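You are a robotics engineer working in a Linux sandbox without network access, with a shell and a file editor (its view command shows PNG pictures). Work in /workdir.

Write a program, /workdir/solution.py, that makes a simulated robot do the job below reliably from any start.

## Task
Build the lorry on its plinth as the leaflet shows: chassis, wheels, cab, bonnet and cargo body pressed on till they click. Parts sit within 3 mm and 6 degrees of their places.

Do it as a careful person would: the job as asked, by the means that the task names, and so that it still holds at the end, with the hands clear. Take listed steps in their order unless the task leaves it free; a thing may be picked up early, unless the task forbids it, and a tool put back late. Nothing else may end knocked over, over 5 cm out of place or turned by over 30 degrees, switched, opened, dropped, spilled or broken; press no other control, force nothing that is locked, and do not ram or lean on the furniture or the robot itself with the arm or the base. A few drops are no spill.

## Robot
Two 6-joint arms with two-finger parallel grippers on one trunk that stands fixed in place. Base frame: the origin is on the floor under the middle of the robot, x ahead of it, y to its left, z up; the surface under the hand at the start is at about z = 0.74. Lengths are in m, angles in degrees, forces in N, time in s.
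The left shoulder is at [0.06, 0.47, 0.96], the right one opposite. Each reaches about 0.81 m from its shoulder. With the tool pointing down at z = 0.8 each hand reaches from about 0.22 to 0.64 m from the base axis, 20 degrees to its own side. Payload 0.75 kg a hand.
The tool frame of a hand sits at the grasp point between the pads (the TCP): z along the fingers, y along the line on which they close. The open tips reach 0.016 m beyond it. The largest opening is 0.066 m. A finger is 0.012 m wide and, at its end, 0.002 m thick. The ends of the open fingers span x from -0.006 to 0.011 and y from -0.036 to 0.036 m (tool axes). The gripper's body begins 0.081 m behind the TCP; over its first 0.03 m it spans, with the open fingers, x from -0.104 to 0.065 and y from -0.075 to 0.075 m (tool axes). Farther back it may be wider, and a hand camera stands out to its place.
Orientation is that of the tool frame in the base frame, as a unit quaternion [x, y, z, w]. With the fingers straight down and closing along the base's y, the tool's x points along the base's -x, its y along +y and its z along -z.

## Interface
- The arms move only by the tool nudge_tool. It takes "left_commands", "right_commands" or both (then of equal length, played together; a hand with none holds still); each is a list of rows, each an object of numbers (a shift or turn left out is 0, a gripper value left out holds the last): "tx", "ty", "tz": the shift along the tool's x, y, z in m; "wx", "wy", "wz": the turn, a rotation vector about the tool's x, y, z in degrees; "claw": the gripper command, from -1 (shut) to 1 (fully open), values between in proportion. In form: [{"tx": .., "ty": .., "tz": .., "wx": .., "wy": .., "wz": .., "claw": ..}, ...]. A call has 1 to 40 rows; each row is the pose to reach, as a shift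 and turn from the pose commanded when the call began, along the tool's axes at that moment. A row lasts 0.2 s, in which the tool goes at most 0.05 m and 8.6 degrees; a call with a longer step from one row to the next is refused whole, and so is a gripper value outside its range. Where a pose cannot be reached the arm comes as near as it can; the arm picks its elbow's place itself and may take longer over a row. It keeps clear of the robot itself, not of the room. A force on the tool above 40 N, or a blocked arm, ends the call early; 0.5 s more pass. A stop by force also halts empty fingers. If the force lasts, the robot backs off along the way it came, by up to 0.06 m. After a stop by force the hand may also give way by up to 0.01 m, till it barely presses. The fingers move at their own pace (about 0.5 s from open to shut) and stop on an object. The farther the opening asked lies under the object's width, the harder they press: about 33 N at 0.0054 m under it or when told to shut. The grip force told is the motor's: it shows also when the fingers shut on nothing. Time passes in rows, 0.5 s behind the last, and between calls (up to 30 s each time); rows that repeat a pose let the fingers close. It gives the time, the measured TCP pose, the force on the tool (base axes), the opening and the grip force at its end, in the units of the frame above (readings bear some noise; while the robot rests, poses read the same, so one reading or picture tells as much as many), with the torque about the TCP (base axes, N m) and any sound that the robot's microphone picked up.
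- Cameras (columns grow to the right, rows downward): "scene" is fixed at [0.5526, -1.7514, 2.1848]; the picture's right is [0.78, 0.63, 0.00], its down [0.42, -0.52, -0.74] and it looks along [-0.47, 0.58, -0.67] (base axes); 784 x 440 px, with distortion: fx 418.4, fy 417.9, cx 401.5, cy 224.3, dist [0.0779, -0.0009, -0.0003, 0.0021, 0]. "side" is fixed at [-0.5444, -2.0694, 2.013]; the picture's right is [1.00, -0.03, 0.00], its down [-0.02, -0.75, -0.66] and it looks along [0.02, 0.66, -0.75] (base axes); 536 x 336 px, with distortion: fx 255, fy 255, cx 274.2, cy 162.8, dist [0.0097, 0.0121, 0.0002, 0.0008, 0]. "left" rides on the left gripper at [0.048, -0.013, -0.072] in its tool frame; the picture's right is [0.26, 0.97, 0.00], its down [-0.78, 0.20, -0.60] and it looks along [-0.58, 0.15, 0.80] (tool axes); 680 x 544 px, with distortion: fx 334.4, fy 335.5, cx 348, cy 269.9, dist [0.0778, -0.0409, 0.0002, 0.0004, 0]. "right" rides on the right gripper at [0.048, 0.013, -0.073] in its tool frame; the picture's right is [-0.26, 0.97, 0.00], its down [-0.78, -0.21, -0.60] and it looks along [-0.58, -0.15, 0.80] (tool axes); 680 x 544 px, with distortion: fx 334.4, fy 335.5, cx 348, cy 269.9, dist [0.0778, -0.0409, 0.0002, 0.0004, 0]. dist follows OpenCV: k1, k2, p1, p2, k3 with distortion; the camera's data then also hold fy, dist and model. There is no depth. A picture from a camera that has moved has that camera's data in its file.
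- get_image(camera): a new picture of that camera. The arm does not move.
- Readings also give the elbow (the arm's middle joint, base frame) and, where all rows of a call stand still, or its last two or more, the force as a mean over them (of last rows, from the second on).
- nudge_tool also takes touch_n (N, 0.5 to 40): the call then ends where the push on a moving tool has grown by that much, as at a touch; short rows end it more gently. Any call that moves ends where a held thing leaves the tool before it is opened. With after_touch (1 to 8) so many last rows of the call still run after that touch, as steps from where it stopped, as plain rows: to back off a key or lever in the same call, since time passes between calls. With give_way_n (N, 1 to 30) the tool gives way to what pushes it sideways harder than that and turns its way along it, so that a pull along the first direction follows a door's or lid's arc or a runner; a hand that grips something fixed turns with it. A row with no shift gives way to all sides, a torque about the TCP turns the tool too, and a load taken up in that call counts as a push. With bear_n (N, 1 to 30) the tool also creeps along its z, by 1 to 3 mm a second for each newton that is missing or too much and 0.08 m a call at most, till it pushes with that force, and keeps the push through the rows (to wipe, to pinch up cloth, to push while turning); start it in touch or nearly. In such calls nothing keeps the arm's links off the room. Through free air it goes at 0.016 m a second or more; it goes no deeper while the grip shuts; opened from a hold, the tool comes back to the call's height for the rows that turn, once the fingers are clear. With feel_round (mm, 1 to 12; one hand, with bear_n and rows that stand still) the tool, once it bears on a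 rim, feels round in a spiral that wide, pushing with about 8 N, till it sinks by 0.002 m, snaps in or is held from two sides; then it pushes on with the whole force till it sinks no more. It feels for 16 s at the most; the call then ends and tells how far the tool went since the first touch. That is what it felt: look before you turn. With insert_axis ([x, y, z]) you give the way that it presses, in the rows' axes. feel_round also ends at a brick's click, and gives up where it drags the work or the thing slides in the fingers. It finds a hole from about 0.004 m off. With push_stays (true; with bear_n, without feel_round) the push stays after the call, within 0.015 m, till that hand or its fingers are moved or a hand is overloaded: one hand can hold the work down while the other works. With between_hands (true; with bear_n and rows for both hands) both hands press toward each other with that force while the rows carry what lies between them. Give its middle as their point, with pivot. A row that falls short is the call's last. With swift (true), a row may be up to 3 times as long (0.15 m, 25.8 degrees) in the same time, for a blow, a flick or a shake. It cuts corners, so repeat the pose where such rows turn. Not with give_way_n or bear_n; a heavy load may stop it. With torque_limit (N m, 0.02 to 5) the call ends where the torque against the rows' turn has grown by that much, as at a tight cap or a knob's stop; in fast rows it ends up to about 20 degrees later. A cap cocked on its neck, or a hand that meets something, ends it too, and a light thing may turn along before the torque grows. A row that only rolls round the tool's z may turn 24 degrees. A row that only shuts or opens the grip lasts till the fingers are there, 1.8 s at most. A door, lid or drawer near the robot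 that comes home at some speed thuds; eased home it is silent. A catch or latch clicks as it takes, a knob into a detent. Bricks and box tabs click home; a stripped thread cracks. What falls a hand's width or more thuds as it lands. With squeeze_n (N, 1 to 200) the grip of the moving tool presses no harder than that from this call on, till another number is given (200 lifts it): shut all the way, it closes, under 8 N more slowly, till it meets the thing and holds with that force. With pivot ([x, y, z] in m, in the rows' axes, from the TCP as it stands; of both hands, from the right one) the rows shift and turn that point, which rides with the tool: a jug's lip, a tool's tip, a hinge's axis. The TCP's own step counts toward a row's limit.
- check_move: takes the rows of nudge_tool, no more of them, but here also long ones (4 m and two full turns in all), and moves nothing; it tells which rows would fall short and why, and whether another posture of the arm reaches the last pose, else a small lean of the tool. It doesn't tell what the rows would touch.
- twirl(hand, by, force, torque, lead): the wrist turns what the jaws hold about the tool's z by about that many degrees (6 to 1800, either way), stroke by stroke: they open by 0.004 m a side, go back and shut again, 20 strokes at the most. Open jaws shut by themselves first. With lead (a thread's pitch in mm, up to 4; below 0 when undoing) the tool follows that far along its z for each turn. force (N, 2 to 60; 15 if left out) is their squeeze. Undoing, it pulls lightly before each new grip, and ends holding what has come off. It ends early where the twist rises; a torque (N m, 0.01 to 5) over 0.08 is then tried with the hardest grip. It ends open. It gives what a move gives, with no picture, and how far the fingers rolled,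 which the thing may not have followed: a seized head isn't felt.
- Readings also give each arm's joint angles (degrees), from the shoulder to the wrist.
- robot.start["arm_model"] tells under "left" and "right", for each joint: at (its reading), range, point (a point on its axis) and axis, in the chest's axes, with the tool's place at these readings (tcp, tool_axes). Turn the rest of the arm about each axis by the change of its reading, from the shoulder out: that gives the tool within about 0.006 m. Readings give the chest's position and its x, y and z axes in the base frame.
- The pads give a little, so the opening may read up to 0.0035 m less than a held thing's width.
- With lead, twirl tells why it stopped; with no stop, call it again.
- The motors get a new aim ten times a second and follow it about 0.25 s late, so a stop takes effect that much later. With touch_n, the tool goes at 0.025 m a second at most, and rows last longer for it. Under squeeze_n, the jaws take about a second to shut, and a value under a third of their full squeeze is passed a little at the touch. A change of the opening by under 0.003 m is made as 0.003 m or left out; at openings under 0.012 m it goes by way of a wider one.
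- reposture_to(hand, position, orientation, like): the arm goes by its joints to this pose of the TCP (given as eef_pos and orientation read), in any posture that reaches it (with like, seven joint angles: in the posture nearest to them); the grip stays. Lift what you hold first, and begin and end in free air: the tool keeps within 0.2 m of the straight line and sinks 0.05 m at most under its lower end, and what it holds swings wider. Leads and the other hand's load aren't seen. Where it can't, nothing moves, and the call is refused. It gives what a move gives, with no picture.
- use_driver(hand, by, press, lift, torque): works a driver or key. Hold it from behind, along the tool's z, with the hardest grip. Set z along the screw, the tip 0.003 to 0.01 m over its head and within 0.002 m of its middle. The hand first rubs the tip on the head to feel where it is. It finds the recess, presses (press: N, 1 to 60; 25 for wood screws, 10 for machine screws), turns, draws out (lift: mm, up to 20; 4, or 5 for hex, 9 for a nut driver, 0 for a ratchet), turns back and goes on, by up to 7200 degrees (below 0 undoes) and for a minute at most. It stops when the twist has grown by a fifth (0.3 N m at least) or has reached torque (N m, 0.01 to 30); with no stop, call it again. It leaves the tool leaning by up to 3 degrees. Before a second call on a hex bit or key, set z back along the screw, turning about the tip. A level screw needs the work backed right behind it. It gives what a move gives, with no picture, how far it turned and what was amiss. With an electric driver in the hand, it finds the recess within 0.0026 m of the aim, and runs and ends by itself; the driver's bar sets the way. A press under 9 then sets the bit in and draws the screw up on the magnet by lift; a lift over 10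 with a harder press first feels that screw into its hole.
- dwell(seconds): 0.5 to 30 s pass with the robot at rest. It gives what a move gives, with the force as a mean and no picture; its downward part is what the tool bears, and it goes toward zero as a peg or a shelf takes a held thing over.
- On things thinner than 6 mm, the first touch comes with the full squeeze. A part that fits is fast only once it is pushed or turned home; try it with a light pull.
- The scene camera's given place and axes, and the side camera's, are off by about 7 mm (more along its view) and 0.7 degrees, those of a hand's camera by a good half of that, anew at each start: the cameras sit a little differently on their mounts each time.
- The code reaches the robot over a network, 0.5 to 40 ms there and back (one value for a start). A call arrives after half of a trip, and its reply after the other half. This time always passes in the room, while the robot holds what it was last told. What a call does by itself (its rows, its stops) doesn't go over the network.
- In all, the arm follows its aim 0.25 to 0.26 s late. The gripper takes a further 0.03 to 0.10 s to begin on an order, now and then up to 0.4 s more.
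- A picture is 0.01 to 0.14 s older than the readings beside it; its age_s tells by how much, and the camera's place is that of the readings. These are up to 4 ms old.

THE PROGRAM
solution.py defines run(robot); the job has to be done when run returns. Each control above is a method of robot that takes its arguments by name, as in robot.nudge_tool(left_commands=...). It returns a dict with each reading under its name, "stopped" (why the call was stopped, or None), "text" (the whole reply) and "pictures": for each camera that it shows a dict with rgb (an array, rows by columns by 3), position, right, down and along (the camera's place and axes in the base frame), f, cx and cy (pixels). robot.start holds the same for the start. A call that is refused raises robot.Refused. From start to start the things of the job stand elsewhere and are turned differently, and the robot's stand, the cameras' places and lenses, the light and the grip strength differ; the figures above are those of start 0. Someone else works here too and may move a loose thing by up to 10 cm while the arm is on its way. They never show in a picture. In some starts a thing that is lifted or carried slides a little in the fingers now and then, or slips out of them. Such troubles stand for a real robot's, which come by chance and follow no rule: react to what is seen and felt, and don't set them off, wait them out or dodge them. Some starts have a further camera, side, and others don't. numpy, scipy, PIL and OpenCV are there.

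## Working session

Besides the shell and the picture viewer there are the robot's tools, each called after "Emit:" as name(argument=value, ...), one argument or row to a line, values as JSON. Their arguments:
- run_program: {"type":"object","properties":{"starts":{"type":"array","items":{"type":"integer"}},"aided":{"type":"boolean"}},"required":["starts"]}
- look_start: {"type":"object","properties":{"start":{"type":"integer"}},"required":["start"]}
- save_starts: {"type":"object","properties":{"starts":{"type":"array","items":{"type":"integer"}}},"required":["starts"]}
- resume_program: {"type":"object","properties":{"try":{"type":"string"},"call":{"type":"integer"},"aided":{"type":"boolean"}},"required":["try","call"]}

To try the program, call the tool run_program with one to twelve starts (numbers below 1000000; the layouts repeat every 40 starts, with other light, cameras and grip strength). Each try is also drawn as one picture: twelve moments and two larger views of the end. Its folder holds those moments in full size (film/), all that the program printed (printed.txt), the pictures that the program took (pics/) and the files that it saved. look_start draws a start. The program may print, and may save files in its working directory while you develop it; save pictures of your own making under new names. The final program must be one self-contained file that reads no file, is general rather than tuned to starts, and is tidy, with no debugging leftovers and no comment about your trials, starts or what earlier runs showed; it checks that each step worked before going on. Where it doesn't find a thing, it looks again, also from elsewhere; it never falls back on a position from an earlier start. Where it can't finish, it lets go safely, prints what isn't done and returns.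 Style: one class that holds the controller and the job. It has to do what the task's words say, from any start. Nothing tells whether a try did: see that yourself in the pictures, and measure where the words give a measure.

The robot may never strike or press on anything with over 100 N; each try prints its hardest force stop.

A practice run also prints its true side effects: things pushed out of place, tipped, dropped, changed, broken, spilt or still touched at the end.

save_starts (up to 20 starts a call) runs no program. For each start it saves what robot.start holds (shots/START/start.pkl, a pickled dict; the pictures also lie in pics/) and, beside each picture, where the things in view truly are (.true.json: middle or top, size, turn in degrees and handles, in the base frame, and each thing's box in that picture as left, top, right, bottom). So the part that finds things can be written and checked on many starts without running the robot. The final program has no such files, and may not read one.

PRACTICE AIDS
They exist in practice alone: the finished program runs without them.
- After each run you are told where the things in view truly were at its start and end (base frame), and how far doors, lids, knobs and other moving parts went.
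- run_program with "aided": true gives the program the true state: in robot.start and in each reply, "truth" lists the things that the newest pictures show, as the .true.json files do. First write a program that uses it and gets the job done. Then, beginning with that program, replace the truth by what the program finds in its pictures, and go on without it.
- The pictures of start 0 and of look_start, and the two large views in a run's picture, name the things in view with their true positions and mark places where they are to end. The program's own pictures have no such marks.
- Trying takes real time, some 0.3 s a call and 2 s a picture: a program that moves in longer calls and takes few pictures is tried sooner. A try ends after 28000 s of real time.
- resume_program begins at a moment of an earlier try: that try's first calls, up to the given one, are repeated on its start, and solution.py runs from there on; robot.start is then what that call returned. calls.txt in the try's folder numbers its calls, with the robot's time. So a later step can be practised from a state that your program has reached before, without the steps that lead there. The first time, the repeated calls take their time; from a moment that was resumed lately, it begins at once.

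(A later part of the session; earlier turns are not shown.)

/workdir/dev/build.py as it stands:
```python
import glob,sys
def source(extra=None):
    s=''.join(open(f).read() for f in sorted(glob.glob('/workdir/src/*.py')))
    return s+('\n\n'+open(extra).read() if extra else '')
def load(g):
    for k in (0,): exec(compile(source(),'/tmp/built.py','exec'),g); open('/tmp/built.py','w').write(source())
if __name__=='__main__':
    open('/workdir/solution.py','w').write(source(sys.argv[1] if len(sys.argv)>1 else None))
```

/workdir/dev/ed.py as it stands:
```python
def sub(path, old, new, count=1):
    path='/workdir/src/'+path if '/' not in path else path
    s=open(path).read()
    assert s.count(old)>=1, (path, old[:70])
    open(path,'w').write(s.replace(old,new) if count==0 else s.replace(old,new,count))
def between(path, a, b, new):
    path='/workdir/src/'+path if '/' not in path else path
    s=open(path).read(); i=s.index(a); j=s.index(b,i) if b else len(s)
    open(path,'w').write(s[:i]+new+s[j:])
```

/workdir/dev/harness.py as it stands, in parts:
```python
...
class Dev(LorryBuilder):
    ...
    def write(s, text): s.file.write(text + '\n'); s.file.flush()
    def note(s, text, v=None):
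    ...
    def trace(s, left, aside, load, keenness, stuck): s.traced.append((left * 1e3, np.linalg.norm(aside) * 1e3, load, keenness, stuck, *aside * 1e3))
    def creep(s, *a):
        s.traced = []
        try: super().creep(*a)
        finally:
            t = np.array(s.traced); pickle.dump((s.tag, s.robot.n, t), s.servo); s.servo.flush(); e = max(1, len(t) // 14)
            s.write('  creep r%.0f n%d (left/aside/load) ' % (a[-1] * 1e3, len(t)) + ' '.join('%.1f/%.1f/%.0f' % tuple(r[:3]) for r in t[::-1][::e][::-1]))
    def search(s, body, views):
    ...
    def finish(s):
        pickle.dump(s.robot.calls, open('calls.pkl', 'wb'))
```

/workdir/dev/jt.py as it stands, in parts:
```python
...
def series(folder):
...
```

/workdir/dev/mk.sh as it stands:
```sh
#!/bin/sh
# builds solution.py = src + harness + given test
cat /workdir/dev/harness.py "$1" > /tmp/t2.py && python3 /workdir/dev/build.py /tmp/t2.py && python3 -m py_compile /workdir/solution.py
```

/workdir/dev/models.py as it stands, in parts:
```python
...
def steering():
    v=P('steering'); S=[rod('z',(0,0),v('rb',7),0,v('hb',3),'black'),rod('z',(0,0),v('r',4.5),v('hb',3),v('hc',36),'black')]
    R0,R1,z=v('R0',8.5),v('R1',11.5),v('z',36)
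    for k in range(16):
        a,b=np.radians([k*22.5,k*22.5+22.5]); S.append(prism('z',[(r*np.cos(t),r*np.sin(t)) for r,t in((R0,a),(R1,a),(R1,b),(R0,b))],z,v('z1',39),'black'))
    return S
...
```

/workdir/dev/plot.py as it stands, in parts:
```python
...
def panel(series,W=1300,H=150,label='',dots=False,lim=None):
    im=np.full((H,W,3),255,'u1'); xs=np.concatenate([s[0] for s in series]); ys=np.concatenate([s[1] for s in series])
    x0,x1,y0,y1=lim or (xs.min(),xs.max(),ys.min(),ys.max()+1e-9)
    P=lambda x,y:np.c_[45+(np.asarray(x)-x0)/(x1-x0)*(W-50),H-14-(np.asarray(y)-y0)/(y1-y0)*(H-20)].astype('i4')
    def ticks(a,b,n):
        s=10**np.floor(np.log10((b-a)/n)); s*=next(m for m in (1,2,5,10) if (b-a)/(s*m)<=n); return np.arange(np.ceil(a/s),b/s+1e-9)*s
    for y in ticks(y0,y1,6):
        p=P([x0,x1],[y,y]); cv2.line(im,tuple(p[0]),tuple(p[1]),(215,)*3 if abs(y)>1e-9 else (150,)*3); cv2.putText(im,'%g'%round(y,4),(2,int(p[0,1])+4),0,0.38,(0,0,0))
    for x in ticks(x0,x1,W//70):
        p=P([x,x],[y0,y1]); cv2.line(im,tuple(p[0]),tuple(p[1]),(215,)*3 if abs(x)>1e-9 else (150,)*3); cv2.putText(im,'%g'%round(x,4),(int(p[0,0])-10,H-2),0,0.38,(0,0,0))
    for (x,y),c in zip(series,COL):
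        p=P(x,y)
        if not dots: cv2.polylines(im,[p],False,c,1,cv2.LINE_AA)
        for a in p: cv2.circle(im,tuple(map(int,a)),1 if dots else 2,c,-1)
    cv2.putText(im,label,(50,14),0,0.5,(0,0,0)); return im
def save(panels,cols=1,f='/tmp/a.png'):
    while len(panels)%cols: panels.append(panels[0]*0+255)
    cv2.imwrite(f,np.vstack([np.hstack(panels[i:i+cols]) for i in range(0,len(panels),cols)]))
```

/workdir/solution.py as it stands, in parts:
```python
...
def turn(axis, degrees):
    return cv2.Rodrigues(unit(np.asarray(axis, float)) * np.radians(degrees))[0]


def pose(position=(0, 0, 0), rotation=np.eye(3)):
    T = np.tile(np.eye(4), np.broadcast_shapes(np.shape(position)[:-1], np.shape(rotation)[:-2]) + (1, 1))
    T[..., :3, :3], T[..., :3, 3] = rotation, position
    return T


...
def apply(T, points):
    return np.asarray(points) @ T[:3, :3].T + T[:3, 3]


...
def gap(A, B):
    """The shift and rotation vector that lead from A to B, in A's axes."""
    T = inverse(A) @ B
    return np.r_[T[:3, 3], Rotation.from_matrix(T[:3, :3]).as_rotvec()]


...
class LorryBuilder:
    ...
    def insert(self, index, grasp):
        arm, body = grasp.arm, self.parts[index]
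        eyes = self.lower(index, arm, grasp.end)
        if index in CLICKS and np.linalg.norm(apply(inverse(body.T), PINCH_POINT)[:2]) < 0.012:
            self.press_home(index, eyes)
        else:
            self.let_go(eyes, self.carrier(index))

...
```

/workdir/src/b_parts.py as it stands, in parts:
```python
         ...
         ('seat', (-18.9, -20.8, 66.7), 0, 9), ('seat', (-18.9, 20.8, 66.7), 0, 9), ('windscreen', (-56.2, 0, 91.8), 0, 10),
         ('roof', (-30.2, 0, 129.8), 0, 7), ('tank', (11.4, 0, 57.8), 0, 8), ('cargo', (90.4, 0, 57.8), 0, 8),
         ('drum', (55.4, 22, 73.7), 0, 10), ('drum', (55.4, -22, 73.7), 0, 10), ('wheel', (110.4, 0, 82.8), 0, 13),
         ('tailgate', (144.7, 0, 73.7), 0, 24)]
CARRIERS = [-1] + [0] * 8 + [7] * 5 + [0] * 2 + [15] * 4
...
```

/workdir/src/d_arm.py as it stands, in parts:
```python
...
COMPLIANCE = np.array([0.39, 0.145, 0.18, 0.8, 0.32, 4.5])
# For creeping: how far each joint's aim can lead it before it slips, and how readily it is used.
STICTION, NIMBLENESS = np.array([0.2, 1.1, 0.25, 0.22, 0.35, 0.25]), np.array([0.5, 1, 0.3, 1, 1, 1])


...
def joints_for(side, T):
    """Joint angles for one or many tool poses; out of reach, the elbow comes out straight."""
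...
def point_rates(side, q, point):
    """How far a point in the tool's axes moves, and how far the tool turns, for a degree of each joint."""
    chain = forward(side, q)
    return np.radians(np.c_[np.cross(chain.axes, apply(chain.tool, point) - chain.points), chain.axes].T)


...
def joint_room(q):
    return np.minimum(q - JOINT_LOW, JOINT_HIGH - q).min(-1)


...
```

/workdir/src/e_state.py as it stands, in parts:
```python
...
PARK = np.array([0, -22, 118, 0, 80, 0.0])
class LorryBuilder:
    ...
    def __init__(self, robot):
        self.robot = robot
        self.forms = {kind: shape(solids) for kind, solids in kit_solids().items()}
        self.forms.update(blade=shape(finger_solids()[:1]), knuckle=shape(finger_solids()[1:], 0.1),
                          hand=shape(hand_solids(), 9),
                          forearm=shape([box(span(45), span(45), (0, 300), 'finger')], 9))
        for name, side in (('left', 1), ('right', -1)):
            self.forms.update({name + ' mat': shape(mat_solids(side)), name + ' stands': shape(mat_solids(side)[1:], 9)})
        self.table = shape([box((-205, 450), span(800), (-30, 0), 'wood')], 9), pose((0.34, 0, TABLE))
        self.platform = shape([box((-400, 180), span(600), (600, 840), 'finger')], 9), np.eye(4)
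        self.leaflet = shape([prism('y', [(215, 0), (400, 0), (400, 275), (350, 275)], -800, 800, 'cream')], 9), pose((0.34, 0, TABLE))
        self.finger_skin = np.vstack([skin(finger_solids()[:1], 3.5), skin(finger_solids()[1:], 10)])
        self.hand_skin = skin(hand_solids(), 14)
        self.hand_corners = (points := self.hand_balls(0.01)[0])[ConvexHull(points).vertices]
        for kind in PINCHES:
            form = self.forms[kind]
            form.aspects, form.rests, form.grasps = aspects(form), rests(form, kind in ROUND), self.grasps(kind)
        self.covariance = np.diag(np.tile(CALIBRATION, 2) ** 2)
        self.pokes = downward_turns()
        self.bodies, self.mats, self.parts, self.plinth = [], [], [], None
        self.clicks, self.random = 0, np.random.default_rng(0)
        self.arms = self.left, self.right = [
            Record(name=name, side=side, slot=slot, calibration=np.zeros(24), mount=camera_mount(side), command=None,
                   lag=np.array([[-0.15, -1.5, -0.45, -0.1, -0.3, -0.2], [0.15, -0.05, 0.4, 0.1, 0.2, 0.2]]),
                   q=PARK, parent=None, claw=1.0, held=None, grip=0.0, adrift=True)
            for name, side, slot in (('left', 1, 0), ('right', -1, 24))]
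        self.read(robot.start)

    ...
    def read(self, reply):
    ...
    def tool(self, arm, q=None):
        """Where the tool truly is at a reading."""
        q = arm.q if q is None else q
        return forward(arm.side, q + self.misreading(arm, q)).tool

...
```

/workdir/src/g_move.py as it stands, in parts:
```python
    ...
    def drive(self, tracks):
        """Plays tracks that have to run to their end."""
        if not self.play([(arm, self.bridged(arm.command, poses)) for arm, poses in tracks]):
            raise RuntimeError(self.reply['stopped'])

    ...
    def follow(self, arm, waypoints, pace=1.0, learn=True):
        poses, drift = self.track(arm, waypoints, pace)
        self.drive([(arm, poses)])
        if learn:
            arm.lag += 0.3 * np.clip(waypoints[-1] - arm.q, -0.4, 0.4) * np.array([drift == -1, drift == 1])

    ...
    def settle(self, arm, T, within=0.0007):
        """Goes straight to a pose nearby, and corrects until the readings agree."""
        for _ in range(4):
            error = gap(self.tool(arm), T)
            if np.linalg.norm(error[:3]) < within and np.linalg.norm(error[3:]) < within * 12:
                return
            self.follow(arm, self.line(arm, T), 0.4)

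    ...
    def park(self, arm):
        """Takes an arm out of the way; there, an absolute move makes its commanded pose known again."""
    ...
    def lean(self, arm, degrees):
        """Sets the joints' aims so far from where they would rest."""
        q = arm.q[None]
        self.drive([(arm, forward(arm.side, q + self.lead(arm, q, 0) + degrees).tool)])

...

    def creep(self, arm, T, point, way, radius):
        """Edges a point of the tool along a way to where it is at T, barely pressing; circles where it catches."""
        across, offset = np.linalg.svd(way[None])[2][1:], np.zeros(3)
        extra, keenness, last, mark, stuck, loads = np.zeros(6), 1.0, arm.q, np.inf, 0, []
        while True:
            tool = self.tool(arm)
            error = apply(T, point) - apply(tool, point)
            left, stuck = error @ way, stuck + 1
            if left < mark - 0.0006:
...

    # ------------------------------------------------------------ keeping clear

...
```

```bash
cd /workdir/dev; cp -r ../src /tmp/src_017; mkdir -p bak; cp -r ../src bak/src_017; cat ed.py; cat > /tmp/e1.py <<'EOF'
from ed import *
between('g_move.py', '    def creep(self, arm, T, point, way, radius):', '    # ------------------------------------------------------------ keeping clear', '''    def inch(self, arm, point, wanted, bias):
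        """Shifts the command, unturned, so that the sticking joints move a point as wanted; returns their shortfall."""
        q, rates = arm.q, point_rates(arm.side, arm.q, point)
        steering, (middle, edge) = np.linalg.inv(rates)[:, :3], self.lead(arm, np.array([q, q]), np.c_[0:2])
        lead, shift = joints_for(arm.side, arm.command) - q - middle - bias, np.zeros(3)
        for reach in (0.003, 0.0015, 0.0007, 0.0003, 0.0001):
            shifts = shift + reach * self.scatter
            leads = lead + shifts @ steering.T
            changes = leads - (1 - CREEPING) * np.clip(leads, middle - edge, edge - middle)
            errors = (changes @ rates.T - np.r_[wanted, 0, 0, 0]) * np.repeat([1, 0.02], 3)
            k = ((errors ** 2).sum(1) + 0.001 * (shifts ** 2).sum(1)).argmin()
            shift = shifts[k]
        self.drive([(arm, [pose(shift) @ arm.command])])
        return changes[k] - (arm.q - q)

    def creep(self, arm, T, point, way, entry):
        """Edges a point of the tool along a way to where it is at T; where it catches, from entry on, it circles."""
        rates, across = point_rates(arm.side, arm.q, point), np.linalg.svd(way[None])[2][1:]
        heading = np.linalg.solve(rates, np.r_[way, 0, 0, 0])
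        middle, edge = self.lead(arm, np.array([arm.q] * 2), np.c_[0:2])
        self.lean(arm, (edge - middle) * np.clip(heading * 0.03, -0.8, 0.8))
        bias, offset, press, mark, stuck = np.zeros(6), np.zeros(3), 0.0, np.inf, 0
        for _ in range(160):
            error = apply(T, point) - apply(self.tool(arm), point)
            left, stuck = error @ way, stuck + 1
            aside, free = error - way * left, left > entry + 0.0015
            if left < mark - 0.0006:
                mark, stuck, press = left, 0, press * (0.0 if free else 0.7)
                offset = -aside if left < entry - 0.002 else offset
            angle = np.sqrt(5.5 * max(stuck - 6, 0)) * (not free)
            self.trace(left, aside, press * 1000, -arm.force @ way, stuck)
            if left < -0.001 or left < 0.0015 and stuck > 3 or angle > 15 or stuck > 15 and (free or not entry):
                break
            aside = aside + offset + np.array([np.cos(angle), np.sin(angle)]) @ across * angle * 0.00013
            ahead = 0.0012 * np.clip(1.4 - np.linalg.norm(aside) / 0.0005, 0.25 * (not free), 1)
            shortfall = 0.7 * self.inch(arm, point, aside * 0.8 + way * ahead, bias)
            growth = way @ rates[:3] @ shortfall
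            excess = max(press + growth - (0.006 if free or left < entry - 0.002 else 0.002), 0)
            bias, press = np.clip(bias + shortfall - heading * excess, -1, 1), press + growth - excess
        self.drive([(arm, [pose(-way * max(press, 0)) @ arm.command])])

''')
sub('d_arm.py', '''# For creeping: how far each joint's aim can lead it before it slips, and how readily it is used.
STICTION, NIMBLENESS = np.array([0.2, 1.1, 0.25, 0.22, 0.35, 0.25]), np.array([0.5, 1, 0.3, 1, 1, 1])
''', '''# The share of its aim's lead that a joint makes up in one call while it sticks.
CREEPING = np.array([0.045, 0.025, 0.08, 0.06, 0.06, 0.06])
''')
sub('e_state.py', '''        self.clicks, self.random = 0, np.random.default_rng(0)
''', '''        self.clicks, self.random = 0, np.random.default_rng(0)
        self.scatter = np.vstack([np.zeros(3), self.random.normal(size=(400, 3))])
''')
sub('b_parts.py', "('cargo', (90.4, 0, 57.8), 0, 8)", "('cargo', (85.4, 0, 57.8), 0, 8)")
sub('b_parts.py', "('drum', (55.4, 22, 73.7), 0, 10), ('drum', (55.4, -22, 73.7), 0, 10), ('wheel', (110.4, 0, 82.8), 0, 13)", "('drum', (50.4, 22, 73.7), 0, 10), ('drum', (50.4, -22, 73.7), 0, 10), ('wheel', (105.4, 0, 82.8), 0, 13)")
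sub('b_parts.py', "(144.7, 0, 73.7)", "(139.7, 0, 73.7)")
EOF
python3 /tmp/e1.py
cat > t_servo.py <<'EOF'
def run(robot):
    b = Dev(robot)
    for arm in b.arms: b.park(arm)
    random = np.random.default_rng(int(abs(robot.start['left_eef_pos'][0] * 1e4 + robot.start['right_eef_pos'][1] * 1e4)))
    P = np.array([0, 0, 0.03])
    for trial in range(12):
        arm = b.arms[trial // 6]
        if trial == 6: b.follow(b.left, [PARK])
        wheel = trial % 2
        while True:
            az, reach = random.uniform(-55, -25), random.uniform(0.48, 0.62)
            T = pose(np.array([0.06, 0.47 * arm.side, 0.93]) + turn(Z, az * arm.side) @ X * reach, turn(Z, az * arm.side) @ turn(X, random.uniform(-20, 20)) @ turn(Y, 180 - random.uniform(5, 35)) @ turn(Z, random.uniform(-100, 100)))
            if joint_room(joints_for(arm.side, pose(Z * 0.02) @ T)) > 10: break
        way = -Y * arm.side if wheel else -Z
        b.tag = '%d %s %s' % (trial, arm.name, 'wheel' if wheel else 'down')
        b.follow(arm, [joints_for(arm.side, pose(-way * 0.03 + random.normal(size=3) * 0.002) @ T)])
        b.settle(arm, pose(-way * 0.016) @ T, 0.0015)
        b.note('q %s' % arm.q)
        b.creep(arm, T, P, way, 0.012)
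        b.note('end', gap(T, b.tool(arm)))
    b.finish()
EOF
python3 - <<'EOF'
import re
s=open('harness.py').read()
s=s.replace("s.write('  creep r%.0f n%d (left/aside/load) ' % (a[-1] * 1e3, len(t)) + ' '.join('%.1f/%.1f/%.0f' % tuple(r[:3]) for r in t[::-1][::e][::-1]))","s.write('  creep e%.0f n%d (left/aside/press) ' % (a[-1] * 1e3, len(t)) + ' '.join('%.1f/%.1f/%.0f' % tuple(r[:3]) for r in t[::-1][::e][::-1]))")
open('harness.py','w').write(s)
EOF
cd ..; sh dev/mk.sh dev/t_servo.py; python3 -c "
import solution as s, numpy as np
print(s.CREEPING)"
```

```text
def sub(path, old, new, count=1):
    path='/workdir/src/'+path if '/' not in path else path
    s=open(path).read()
    assert s.count(old)>=1, (path, old[:70])
    open(path,'w').write(s.replace(old,new) if count==0 else s.replace(old,new,count))
def between(path, a, b, new):
    path='/workdir/src/'+path if '/' not in path else path
    s=open(path).read(); i=s.index(a); j=s.index(b,i) if b else len(s)
    open(path,'w').write(s[:i]+new+s[j:])Traceback (most recent call last):
  File "/tmp/e1.py", line 1, in <module>
    from ed import *
ModuleNotFoundError: No module named 'ed'
Traceback (most recent call last):
  File "<string>", line 3, in <module>
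    print(s.CREEPING)
          ^^^^^^^^^^
AttributeError: module 'solution' has no attribute 'CREEPING'
```

```bash
cd /workdir/dev; PYTHONPATH=. python3 /tmp/e1.py; cd ..; sh dev/mk.sh dev/t_servo.py; python3 -c "
import solution as s, numpy as np
print(s.CREEPING)"
```

```text
[0.  0.  0.1 0.1 0.1 0.1]
```

Emit:
run_program(
  starts=[3,5],
)

```text
start 3: the program ran to its end; ended at 327 s after 350 calls; force stops 0; side effects: none; picture: runs/022_start3/film.png
truly, at the start (base frame, m): slate plinth middle [0.362, 0.045, 0.768], turned -89.0 degrees; lorry engine middle [0.433, 0.502, 0.763], turned -167.0 degrees; lorry radiator middle [0.265, 0.483, 0.77], turned -7.0 degrees; lorry seat middle [0.443, 0.436, 0.77], turned 100.0 degrees; lorry seat middle [0.392, 0.429, 0.77], turned 152.0 degrees; steering column middle [0.391, 0.288, 0.767], turned 71.0 degrees; lorry windscreen middle [0.5, -0.253, 0.767], turned -90.0 degrees; cab roof middle [0.478, -0.131, 0.756], turned -90.0 degrees; lorry fuel tank middle [0.482, 0.443, 0.763], turned -90.0 degrees; oil drum middle [0.402, -0.144, 0.769], turned 48.0 degrees; oil drum middle [0.42, -0.303, 0.769], turned -130.0 degrees; tailgate middle [0.458, -0.253, 0.761], turned -90.0 degrees; lorry chassis middle [0.365, 0.188, 0.764], turned 91.0 degrees; lorry cab middle [0.478, 0.335, 0.787], turned -90.0 degrees; lorry bonnet middle [0.327, 0.351, 0.773], turned -90.0 degrees; cargo body middle [0.272, -0.108, 0.772], turned -91.0 degrees
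truly, at the end (base frame, m): slate plinth middle [0.362, 0.045, 0.768], turned -89.0 degrees; lorry engine middle [0.433, 0.502, 0.763], turned -167.0 degrees; lorry radiator middle [0.265, 0.483, 0.77], turned -7.0 degrees; lorry seat middle [0.443, 0.436, 0.77], turned 100.0 degrees; lorry seat middle [0.392, 0.429, 0.77], turned 152.0 degrees; steering column middle [0.391, 0.288, 0.767], turned 71.0 degrees; lorry windscreen middle [0.5, -0.253, 0.767], turned -90.0 degrees; cab roof middle [0.478, -0.131, 0.756], turned -90.0 degrees; lorry fuel tank middle [0.482, 0.443, 0.763], turned -90.0 degrees; oil drum middle [0.402, -0.144, 0.769], turned 48.0 degrees; oil drum middle [0.42, -0.303, 0.769], turned -130.0 degrees; tailgate middle [0.458, -0.253, 0.761], turned -90.0 degrees; lorry chassis middle [0.365, 0.188, 0.764], turned 91.0 degrees; lorry cab middle [0.478, 0.335, 0.787], turned -90.0 degrees; lorry bonnet middle [0.327, 0.351, 0.773], turned -90.0 degrees; cargo body middle [0.272, -0.108, 0.772], turned -91.0 degrees

start 5: the program ran to its end; ended at 307 s after 356 calls; force stops 0; side effects: none; picture: runs/022_start5/film.png
truly, at the start (base frame, m): slate plinth middle [0.4, 0.106, 0.768], turned -94.0 degrees; lorry engine middle [0.267, 0.415, 0.765], turned 78.0 degrees; lorry radiator middle [0.383, 0.549, 0.762], turned 7.0 degrees; lorry seat middle [0.477, 0.524, 0.77], turned -55.0 degrees; lorry seat middle [0.459, 0.432, 0.77], turned -45.0 degrees; steering column middle [0.458, 0.373, 0.767], turned -90.0 degrees; lorry windscreen middle [0.549, -0.204, 0.767], turned -88.0 degrees; cab roof middle [0.522, -0.083, 0.756], turned -88.0 degrees; lorry fuel tank middle [0.532, 0.493, 0.763], turned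 -90.0 degrees; oil drum middle [0.452, -0.076, 0.769], turned -115.0 degrees; oil drum middle [0.266, -0.22, 0.769], turned 68.0 degrees; tailgate middle [0.507, -0.206, 0.761], turned -88.0 degrees; lorry chassis middle [0.408, 0.267, 0.764], turned -90.0 degrees; lorry cab middle [0.528, 0.385, 0.787], turned -90.0 degrees; lorry bonnet middle [0.377, 0.401, 0.773], turned -90.0 degrees; cargo body middle [0.284, -0.067, 0.772], turned -2.0 degrees
truly, at the end (base frame, m): slate plinth middle [0.4, 0.106, 0.768], turned -94.0 degrees; lorry engine middle [0.267, 0.415, 0.765], turned 78.0 degrees; lorry radiator middle [0.383, 0.549, 0.762], turned 7.0 degrees; lorry seat middle [0.477, 0.524, 0.77], turned -55.0 degrees; lorry seat middle [0.459, 0.432, 0.77], turned -45.0 degrees; steering column middle [0.458, 0.373, 0.767], turned -90.0 degrees; lorry windscreen middle [0.549, -0.204, 0.767], turned -88.0 degrees; cab roof middle [0.522, -0.083, 0.756], turned -88.0 degrees; lorry fuel tank middle [0.532, 0.493, 0.763], turned -90.0 degrees; oil drum middle [0.452, -0.076, 0.769], turned -115.0 degrees; oil drum middle [0.266, -0.22, 0.769], turned 68.0 degrees; tailgate middle [0.507, -0.206, 0.761], turned -88.0 degrees; lorry chassis middle [0.408, 0.267, 0.764], turned -90.0 degrees; lorry cab middle [0.528, 0.385, 0.787], turned -90.0 degrees; lorry bonnet middle [0.377, 0.401, 0.773], turned -90.0 degrees; cargo body middle [0.284, -0.067, 0.772], turned -2.0 degrees
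```

```bash
cd /workdir; for s in 3 5; do grep -v '^  #' runs/022_start$s/log.txt | cut -c1-230; done
```

```text
   12 0 left down: q [ 57.7  14.3 100.  -14.4  33.5 108.6] 
  creep e12 n25 (left/aside/press) 16.0/1.7/0 15.0/0.9/-0 13.9/1.2/-0 13.9/1.1/0 13.8/0.7/-0 13.4/0.4/-0 11.9/0.2/-1 11.9/1.6/0 10.9/0.8/-0 10.7/1.0/-0 10.6/0.2/0 10.3/0.7/1 10.0/0.2/0 8.7/0.4/0 7.8/0.4/0 6.4/0.7/0 5.6/0.5/0 5.6/0
   31 0 left down: end [-0.1  1.3  2.5] [-0.3  0.1 -0.1]
   39 1 left wheel: q [ 51.   26.5  84.7 -10.5  35.  -78.1] 
  creep e12 n26 (left/aside/press) 16.7/1.0/0 17.0/1.1/0 17.6/0.8/1 17.1/0.4/0 16.6/0.2/0 15.7/0.2/0 14.3/0.3/-0 14.0/1.1/0 14.0/0.1/0 12.3/0.1/0 11.1/0.8/0 11.1/0.4/0 10.6/0.1/0 10.1/0.7/0 10.1/0.7/1 9.5/0.6/0 8.7/0.7/0 8.2/0.5/1
   59 1 left wheel: end [-2.2 -0.1  0.2] [-0.3  0.2  0. ]
   67 2 left down: q [ 53.8  20.2  90.7 -28.8  46.1 104.4] 
  creep e12 n18 (left/aside/press) 13.4/0.9/0 11.2/0.7/-1 10.5/0.9/-1 10.3/0.8/-1 10.4/0.3/-0 10.9/0.5/1 10.7/0.6/1 10.2/0.3/1 9.9/0.2/1 7.8/0.5/0 7.1/0.6/0 6.4/1.1/1 3.3/1.1/-1 2.9/1.0/-0 2.3/1.3/0 1.0/1.4/0 -0.4/1.4/-0 -1.2/1.3/
   81 2 left down: end [1.6 0.9 0.7] [-0.1  0.  -0.1]
   90 3 left wheel: q [ 27.4  37.2  60.5  12.9  75.3 -64.4] 
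  creep e12 n35 (left/aside/press) 16.5/1.6/0 16.8/1.9/0 17.7/0.8/1 17.5/0.2/1 15.9/1.0/1 16.3/1.3/1 16.0/1.2/0 15.8/1.2/0 13.6/0.4/-0 12.5/0.6/0 10.7/0.9/-0 8.6/0.1/-0 8.1/1.2/0 6.9/0.7/0 4.2/0.2/0 2.4/0.4/0 0.7/1.0/1 -1.6/0.9/0
  116 3 left wheel: end [-1.9  0.1  0.9] [ 0.2  0.3 -0.4]
  125 4 left down: q [ 35.5  10.7 104.2 -10.5  34.8 105.2] 
  creep e12 n31 (left/aside/press) 17.1/0.7/0 15.1/1.2/-0 14.3/0.5/0 14.7/1.1/1 14.6/1.0/1 14.3/0.3/1 13.6/0.6/1 13.3/0.8/2 12.5/0.1/1 10.6/0.6/1 9.1/0.5/0 6.4/0.7/0 3.8/0.8/0 1.8/1.4/0 0.6/1.6/1 -2.3/2.0/-0
  148 4 left down: end [1.3 2.7 1.2] [-0.1 -0.2 -0.1]
  157 5 left wheel: q [ 57.8  14.4 105.5 -36.1  30.4 -32.6] 
  creep e12 n32 (left/aside/press) 16.4/1.7/0 15.5/0.5/-0 15.4/0.9/-0 15.6/0.5/-0 15.0/0.4/-0 13.8/0.9/0 12.0/0.5/-0 12.1/1.5/1 11.4/0.5/1 10.6/0.6/1 9.2/1.2/1 7.6/0.4/0 5.3/0.7/0 3.0/0.8/0 0.4/0.6/0 -2.2/0.2/-0
  182 5 left wheel: end [-2.3  1.2  0.5] [ 0.4 -0.  -0.3]
  195 6 right down: q [55.7 22.6 82.8 -5.7 56.1 96.3] 
  creep e12 n15 (left/aside/press) 13.3/2.1/0 10.6/1.1/-1 10.7/0.6/-1 9.0/0.9/-1 8.3/0.8/-1 6.8/1.0/-1 5.6/0.9/-0 4.8/0.9/-0 4.4/1.0/0 3.2/1.0/0 2.3/0.9/0 2.1/0.9/1 0.0/0.7/0 -0.4/0.9/1 -1.2/0.7/0
  207 6 right down: end [-0.7 -0.2  1. ] [0.6 0.2 0.1]
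  212 7 right wheel: q [37.4 21.5 89.3 23.9 56.8 21.4] 
  creep e12 n24 (left/aside/press) 16.3/0.8/0 16.2/0.8/-0 16.6/0.4/0 16.1/0.3/0 14.9/0.6/0 14.6/0.2/-0 13.9/0.4/0 13.5/1.0/0 12.6/0.5/-0 12.6/0.5/0 12.1/0.1/0 11.3/0.5/0 10.6/0.5/0 10.1/0.6/0 9.5/0.2/-0 8.3/0.2/-0 7.2/0.9/0 5.9/0.
  230 7 right wheel: end [0.4 0.8 1.1] [-0.2 -0.2  0. ]
  237 8 right down: q [ 33.6  17.8  93.3  14.3  40.6 -33.4] 
  creep e12 n21 (left/aside/press) 16.4/1.0/0 15.1/0.6/-0 14.3/0.6/-0 13.6/0.6/-0 13.3/0.5/0 12.9/0.8/0 11.9/0.3/-0 11.9/0.9/0 11.5/0.4/0 11.0/0.2/0 8.9/1.0/-0 8.4/0.7/0 8.1/0.3/1 7.9/0.4/1 6.4/0.6/1 3.8/0.6/-0 2.6/0.8/-0 1.4/0.6/
  253 8 right down: end [2.1 0.6 0.8] [-0.3  0.2  0.3]
  258 9 right wheel: q [ 56.8  30.7  71.3 -12.6  73.4  95.3] 
  creep e12 n22 (left/aside/press) 15.3/0.4/0 14.9/0.7/0 14.3/0.3/-0 13.9/0.3/0 13.2/1.8/0 12.5/0.8/0 12.1/0.6/0 11.7/0.6/-0 10.7/0.7/-0 10.5/0.5/-0 9.7/0.5/-0 9.4/1.0/0 8.8/0.7/0 7.7/0.6/0 6.9/0.7/0 5.4/0.6/0 4.6/0.9/0 3.4/0.5/0 
  275 9 right wheel: end [ 1.7  1.2 -0.9] [0.2 0.2 0. ]
  285 10 right down: q [ 46.7  37.6  58.1  17.4  70.2 -32. ] 
  creep e12 n20 (left/aside/press) 15.4/1.0/0 15.3/0.5/-0 15.1/0.4/0 15.1/1.0/1 14.6/0.2/0 13.0/0.0/-0 12.0/0.4/-0 11.7/0.1/0 10.1/0.3/0 8.7/0.6/-0 7.7/0.5/-0 7.2/0.5/0 6.9/0.5/0 6.0/0.5/1 3.5/0.5/-0 3.1/0.7/0 2.5/0.8/-0 0.7/0.8/-
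  300 10 right down: end [0.4 0.4 1.2] [0.1 0.4 0.2]
  304 11 right wheel: q [ 53.3  17.2  95.6 -21.4  52.   27.9] 
  creep e12 n30 (left/aside/press) 15.8/0.8/0 15.7/0.4/0 14.1/0.7/0 13.7/1.0/-0 12.6/0.2/-0 11.1/0.9/-0 10.4/0.6/0 9.5/0.4/0 6.8/0.6/-0 5.7/0.8/0 3.4/0.3/0 1.8/0.6/0 1.0/0.5/0 0.1/0.8/0 -1.7/0.7/0
  327 11 right wheel: end [-1.3  0.9 -0. ] [-0.2 -0.1  0.1]
   12 0 left down: q [34.9 18.1 88.6  0.3 59.9 44.1] 
  creep e12 n18 (left/aside/press) 16.0/0.4/0 14.1/0.2/-0 12.4/0.5/-0 12.2/0.9/-0 11.8/0.4/-0 10.5/0.2/-0 10.4/0.3/0 8.8/0.7/0 8.5/1.0/1 7.2/0.6/0 7.0/0.4/1 4.9/0.1/0 4.6/0.1/1 3.9/0.2/1 2.8/0.1/1 0.7/0.7/-0 -0.9/1.0/-0 -2.4/0.9/-
   26 0 left down: end [0.9 0.9 2.2] [-0.1  0.2  0. ]
   33 1 left wheel: q [ 34.3  31.2  72.2   5.9  56.3 -24.3] 
  creep e12 n32 (left/aside/press) 16.1/1.0/0 15.7/1.1/0 15.9/0.4/0 15.6/0.8/1 15.2/0.1/0 13.6/1.1/-0 13.3/0.7/-0 13.0/0.1/-0 10.6/1.7/-0 10.4/0.6/0 10.0/0.7/0 7.2/0.2/-0 4.7/0.4/-0 3.2/0.3/0 0.6/0.3/0 -1.5/0.3/0
   57 1 left wheel: end [-1.5 -0.7  0.5] [ 0.1  0.3 -0.1]
   64 2 left down: q [26.8 35.7 63.6 23.9 61.4 67.5] 
  creep e12 n11 (left/aside/press) 12.4/1.3/0 9.1/1.1/-1 8.9/1.0/-1 6.9/1.4/-1 5.2/1.3/-1 3.5/1.5/-1 3.4/1.3/-0 2.5/0.9/0 2.1/0.8/1 -0.1/0.9/-0 -2.7/1.8/-1
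   73 2 left down: end [0.1 2.7 2.1] [-0.3  0.1 -0.2]
   83 3 left wheel: q [ 17.6  31.9  71.6  19.9  63.7 -64. ] 
  creep e12 n46 (left/aside/press) 15.7/1.3/0 17.1/0.2/1 15.6/1.0/0 15.3/1.0/0 16.4/0.5/1 14.5/1.7/0 13.5/1.4/-0 13.8/0.6/-0 12.2/0.6/-1 11.8/0.7/-0 11.0/1.4/0 11.0/1.1/1 9.4/0.1/0 6.6/1.1/0 1.7/1.3/-0 -1.9/1.3/-0
  116 3 left wheel: end [-2.5  0.5  0.4] [-0.1  0.1  0.1]
  123 4 left down: q [34.1 27.8 74.4  5.3 58.4 55.8] 
  creep e12 n19 (left/aside/press) 15.0/0.9/0 13.5/0.7/-1 13.7/1.0/-0 13.1/0.3/-1 12.8/1.1/-0 12.9/0.5/0 11.3/0.5/-1 11.0/0.4/-0 10.7/0.5/-0 9.8/0.3/-0 9.3/0.4/0 7.8/0.3/0 6.9/0.3/0 5.8/0.6/0 5.4/0.6/1 4.6/0.5/1 2.6/0.4/0 0.9/0.4/
  137 4 left down: end [-0.1  0.9  1.8] [-0.2  0.5 -0.1]
  140 5 left wheel: q [ 28.9  13.  103.1  23.9  43.4  48.8] 
  creep e12 n35 (left/aside/press) 17.0/0.8/0 17.2/1.7/1 16.8/1.3/1 15.5/0.9/-0 15.9/0.7/0 13.0/0.2/-0 12.4/0.7/0 12.0/0.6/1 10.4/1.0/0 8.1/1.8/-0 6.3/4.1/-0 5.5/5.6/1 6.4/6.7/1 5.6/4.3/1 4.6/5.8/1 2.2/5.0/0 0.1/5.5/0 -3.0/5.3/-0
  166 5 left wheel: end [4.7 1.5 3.7] [ 0.6 -0.4  0.2]
  176 6 right down: q [ 53.7  11.7 103.3 -15.5  34.9  93.9] 
  creep e12 n24 (left/aside/press) 15.9/0.6/0 15.4/0.5/-0 13.9/1.2/-0 14.0/0.6/0 14.5/0.6/0 13.7/0.7/0 14.2/0.7/0 13.7/0.4/0 13.9/0.3/1 12.7/0.6/1 12.5/0.8/1 12.6/0.3/1 10.7/0.3/0 9.6/0.3/-0 8.2/0.2/-0 7.0/0.2/-0 6.7/0.1/1 6.0/0.0
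  194 6 right down: end [ 0.3 -0.9  1.8] [ 0.6 -0.   0.1]
  199 7 right wheel: q [ 53.6  26.4  83.3 -22.   45.4  12.7] 
  creep e12 n32 (left/aside/press) 16.9/0.7/0 16.8/0.7/0 15.5/0.6/-0 14.8/0.8/0 13.4/0.2/-0 13.4/0.6/1 12.4/0.7/0 11.7/1.4/1 11.0/0.5/0 10.2/1.2/0 8.6/0.4/0 7.7/1.6/0 4.5/2.1/-0 3.2/2.9/-0 0.9/4.0/-0 -1.3/3.8/-0
  222 7 right wheel: end [-2.4 -0.9 -1.4] [-0.  -0.3  0.3]
  227 8 right down: q [27.4 20.8 86.2  7.8 52.8 36.5] 
  creep e12 n17 (left/aside/press) 14.1/2.4/0 12.6/1.8/-1 12.1/1.7/-1 12.3/0.8/-1 10.8/0.1/-1 10.6/0.2/-0 9.0/0.2/-0 7.9/0.4/-0 7.2/1.2/0 5.8/1.5/0 4.4/1.3/-0 3.0/1.4/-0 1.9/1.6/-0 1.5/2.1/0 1.3/1.9/0 -0.7/1.6/-0 -1.1/1.7/0
  240 8 right down: end [-1.7  0.2  1.6] [0.4 0.3 0. ]
  243 9 right wheel: q [17.9 27.2 79.2 22.9 66.5 62.2] 
  creep e12 n29 (left/aside/press) 16.8/0.5/0 16.7/0.4/1 15.5/1.7/0 14.2/0.5/-0 12.7/0.4/-0 12.2/0.7/0 11.1/0.8/-0 10.2/0.6/-0 9.8/1.1/-0 7.2/0.9/-0 4.7/1.8/-0 4.3/1.2/0 2.7/2.4/0 0.3/2.0/0 -2.7/3.1/-0
  265 9 right wheel: end [0.2 2.4 3.2] [-0.2 -0.3 -0. ]
  269 10 right down: q [37.2 22.2 81.9 -2.9 67.2 72.2] 
  creep e12 n16 (left/aside/press) 12.9/1.1/0 12.7/0.1/0 10.7/0.2/-0 9.4/0.2/-0 8.4/0.4/-0 6.5/0.2/-0 6.1/0.5/0 5.0/1.7/-0 4.2/0.4/-0 2.6/0.7/-0 2.4/0.6/0 2.1/0.6/1 1.5/0.6/0 1.0/0.6/1 -0.7/1.1/0 -1.6/1.1/0
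  282 10 right down: end [-0.3  0.2  2.5] [ 0.1 -0.2  0. ]
  287 11 right wheel: q [ 44.5  30.9  71.9 -17.7  70.9 -27.5] 
  creep e12 n27 (left/aside/press) 15.9/0.7/0 15.9/1.1/0 15.6/0.8/-0 15.4/0.6/-0 15.4/0.6/-0 15.7/0.9/0 15.5/2.4/0 15.5/0.4/0 15.4/0.5/0 14.2/0.4/-0 12.3/0.1/-1 10.6/0.9/-1 10.8/1.2/-0 11.0/0.6/0 10.5/0.4/-0 9.9/0.9/0 8.7/0.4/-0 7
  307 11 right wheel: end [-1.8  1.7 -0.6] [-0.  -0.1 -0. ]
```

```bash
cd /workdir/dev; cat jt.py; cat > an9.py <<'EOF'
import sys,pickle,numpy as np
sys.path.insert(0,'/workdir')
import solution as s
from jt import *
EOF
```

```text
"""joint-level trace: jt.py folder first last"""
from replay import *
def series(folder):
    calls=pickle.load(open(f'/workdir/runs/{folder}/calls.pkl','rb')); cmd={}; out=[]
    for n,name,k,r in calls:
        for h,side in (('left',1),('right',-1)):
            T=pose(r[h+'_eef_pos'],Rotation.from_quat(r[h+'_orientation']).as_matrix())
            if name=='reposture_to' and k['hand']==h: cmd[h]=pose(k['position'],Rotation.from_quat(k['orientation']).as_matrix())
            elif h+'_commands' in k:
                row=k[h+'_commands'][-1]; v=np.array([row[a] for a in('tx','ty','tz','wx','wy','wz')])*([1]*3+[np.pi/180]*3)
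                cmd[h]=cmd[h]@step(v)
                if r['stopped']: cmd[h]=T
            else: continue
            q=fused(side,T,np.delete(r[h+'_joint angles'],2)-JOINT_ZERO); ch=forward(side,q)
            J=np.c_[np.cross(ch.axes,ch.tool[:3,3]-ch.points),ch.axes]
            w=np.r_[r[h+'_force'],r[h+'_ft_torque']]
            out.append(Record(n=n,t=r['time'],side=side,q=q,cmd=cmd[h],T=T,J=J,w=w,tau=J@w,d=joints_for(side,cmd[h])-q,k=k,g=gravity_load(side,q),rows=len(k.get(h+'_commands',[])),text=r['text']))
    return out
if __name__=='__main__':
    np.set_printoptions(precision=2,suppress=True,linewidth=200,sign=' ')
    S=[s for s in series(sys.argv[1]) if int(sys.argv[2])<=s.n<=int(sys.argv[3])]; last={}
    for s in S:
        print(s.n,s.side,s.rows,'cmd-q',s.d,'dq',s.q-last.get(s.side,s.q*0),'tau',s.tau); last[s.side]=s.q
```

```bash
cd /workdir/dev; cat > an9.py <<'EOF'
from jt import *
from plot import *
import sys
folder,a,b=sys.argv[1],int(sys.argv[2]),int(sys.argv[3])
S=[s for s in series(folder) if a<=s.n<=b]
q=np.array([s.q for s in S]); c=q+np.array([s.d for s in S]); n=np.array([s.n for s in S])
P=[]
for j in range(6):
    P.append(panel([(n,c[:,j]-np.median(c[:,j]-q[:,j])),(n,q[:,j])],W=650,H=190,label='q%d cmd(red, %.2f) q(blue)'%(j+1,np.median(c[:,j]-q[:,j]))))
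    P.append(panel([((c-q)[1:,j],np.diff(q[:,j]))],W=650,H=190,label='dq vs lead after',dots=False))
save(P,2)
EOF
python3 - <<'EOF'
import pickle
f=open('/workdir/runs/022_start5/servo.pkl','rb')
try:
    while True:
        t,n,a=pickle.load(f); print(t,n-len(a),n)
except EOFError: pass
EOF
OMP_NUM_THREADS=1 python3 an9.py 022_start5 73 118
```

```text
0 left down 6 24
1 left wheel 29 61
2 left down 66 77
3 left wheel 83 129
4 left down 133 152
5 left wheel 155 190
6 right down 195 219
7 right wheel 222 254
8 right down 257 274
9 right wheel 277 306
10 right down 310 326
11 right wheel 329 356
```

View /tmp/a.png

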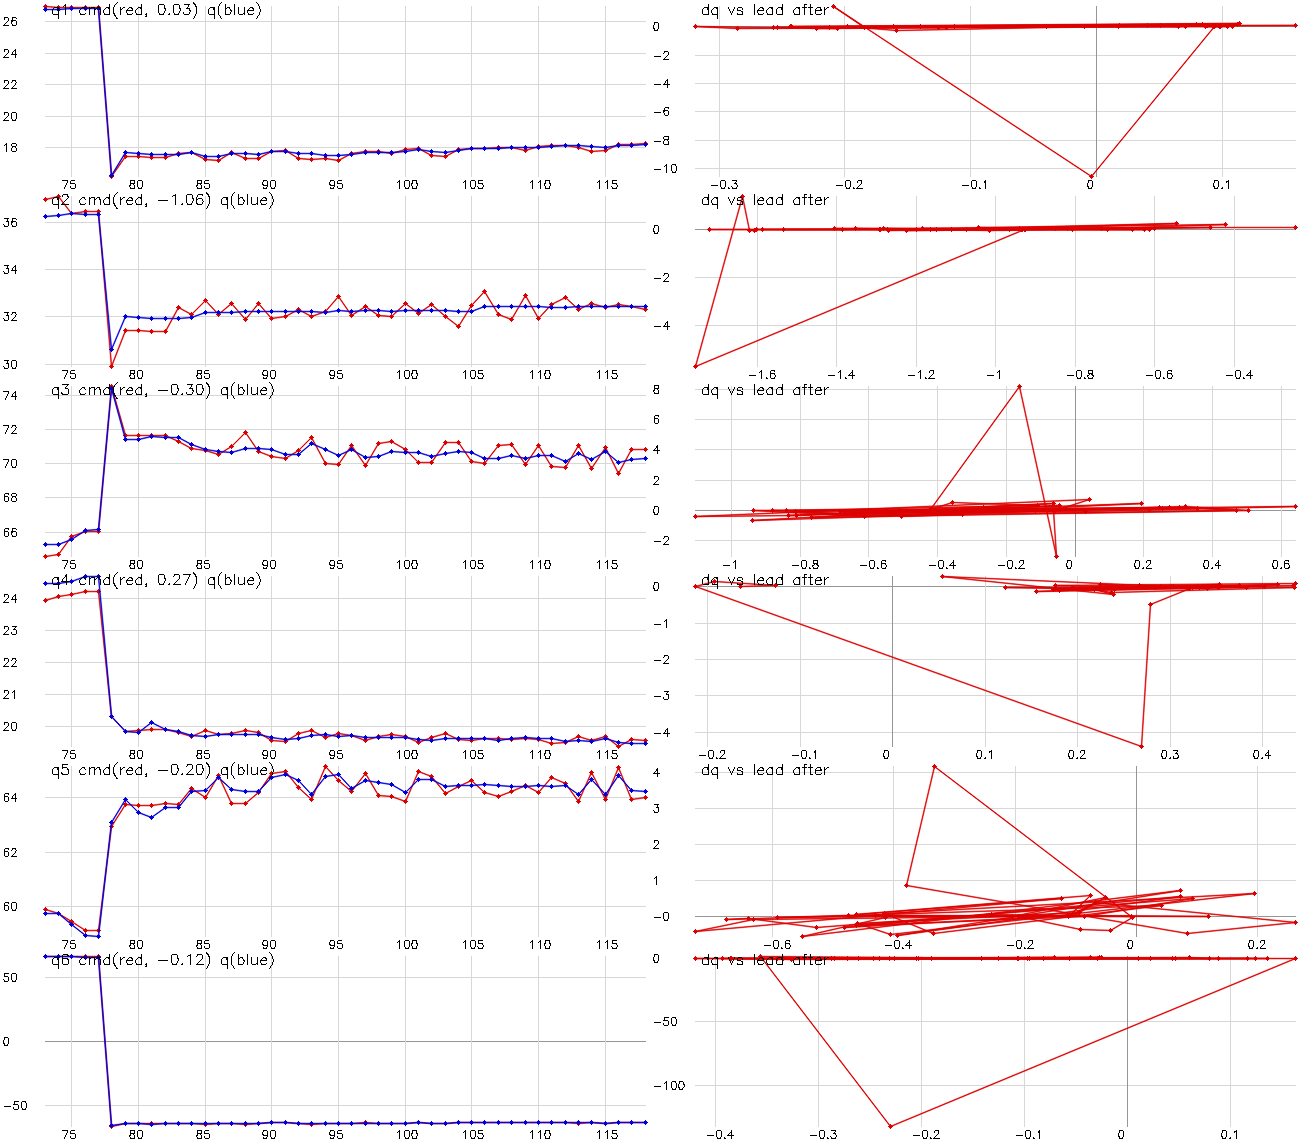

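```bash
cd /workdir/dev; cat > an9.py <<'EOF'
from jt import *
from plot import *
import sys
folder=sys.argv[1]
A=series(folder); P=[]
for a,b in [map(int,x.split('-')) for x in sys.argv[2:]]:
    S=[s for s in A if a<=s.n<=b]
    q=np.array([s.q for s in S]); c=q+np.array([s.d for s in S]); n=np.array([s.n for s in S]); tau=np.array([s.tau for s in S])
    for j in (0,1,2,4):
        P.append(panel([((c[1:,j]-q[:-1,j]),np.diff(q[:,j]))],W=330,H=230,label='q%d dq vs cmd-q_before'%(j+1),dots=True))
    for j in (0,1,2,4):
        P.append(panel([((c-q)[:,j],tau[:,j])],W=330,H=230,label='q%d tau vs cmd-q'%(j+1),dots=True))
save(P,4)
EOF
sed -i 's/1 if dots else 2/2/' plot.py; OMP_NUM_THREADS=1 python3 an9.py 022_start5 84-128 156-189
```

```text
(no output)
```

View /tmp/a.png

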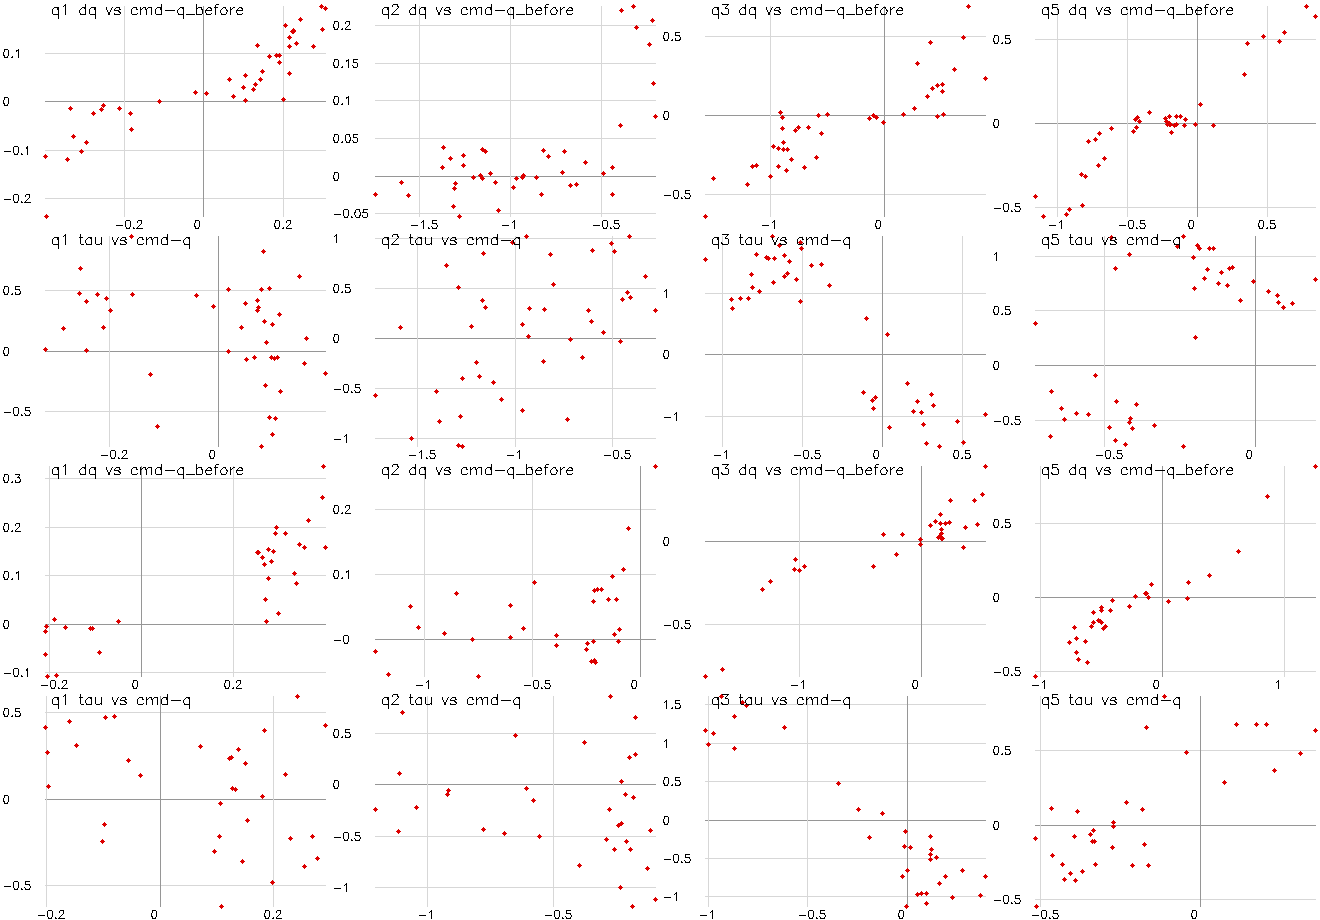

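```bash
cd /workdir/dev; cat > an9.py <<'EOF'
from jt import *
from plot import *
import sys
rows=[]
for folder in ('022_start3','022_start5'):
    A=series(folder); f=open(f'/workdir/runs/{folder}/servo.pkl','rb')
    while True:
        try: t,n,a=pickle.load(f)
        except EOFError: break
        S=[s for s in A if n-len(a)<=s.n<=n]
        q=np.array([s.q for s in S]); d=np.array([s.d for s in S]); c=q+d
        dq=np.diff(q,axis=0); dc=np.diff(c,axis=0); d=d[1:]
        for j in range(6):
            for sg in (1,-1):
                m=sg*dq[:,j]>0.07
                if m.sum()>=3:
                    for k in np.flatnonzero(m): rows.append((j,sg,sg*(d[k,j]-np.median(d[m,j])),sg*dc[k,j],sg*dq[k,j]))
rows=np.array(rows); P=[]
for j in (0,1,2,4):
    r=rows[rows[:,0]==j]; P.append(panel([(r[:,3],r[:,2])],W=330,H=260,label='q%d lead after vs dcmd'%(j+1),dots=True))
for j in (0,1,2,4):
    r=rows[rows[:,0]==j]; P.append(panel([(r[:,4],r[:,2])],W=330,H=260,label='q%d lead after vs dq'%(j+1),dots=True))
A=series('022_start3'); 
for a,b in ((5,30),(100,135)):
  S=[s for s in A if a<=s.n<=b and s.rows==1]; q=np.array([s.q for s in S]); c=q+np.array([s.d for s in S]); n=np.array([s.n for s in S])
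  for j in (0,1,2,4): P.append(panel([(n,c[:,j]-np.median(c[:,j]-q[:,j])),(n,q[:,j])],W=330,H=260,label='q%d'%(j+1)))
save(P,4)
EOF
OMP_NUM_THREADS=1 python3 an9.py
```

```text
(no output)
```

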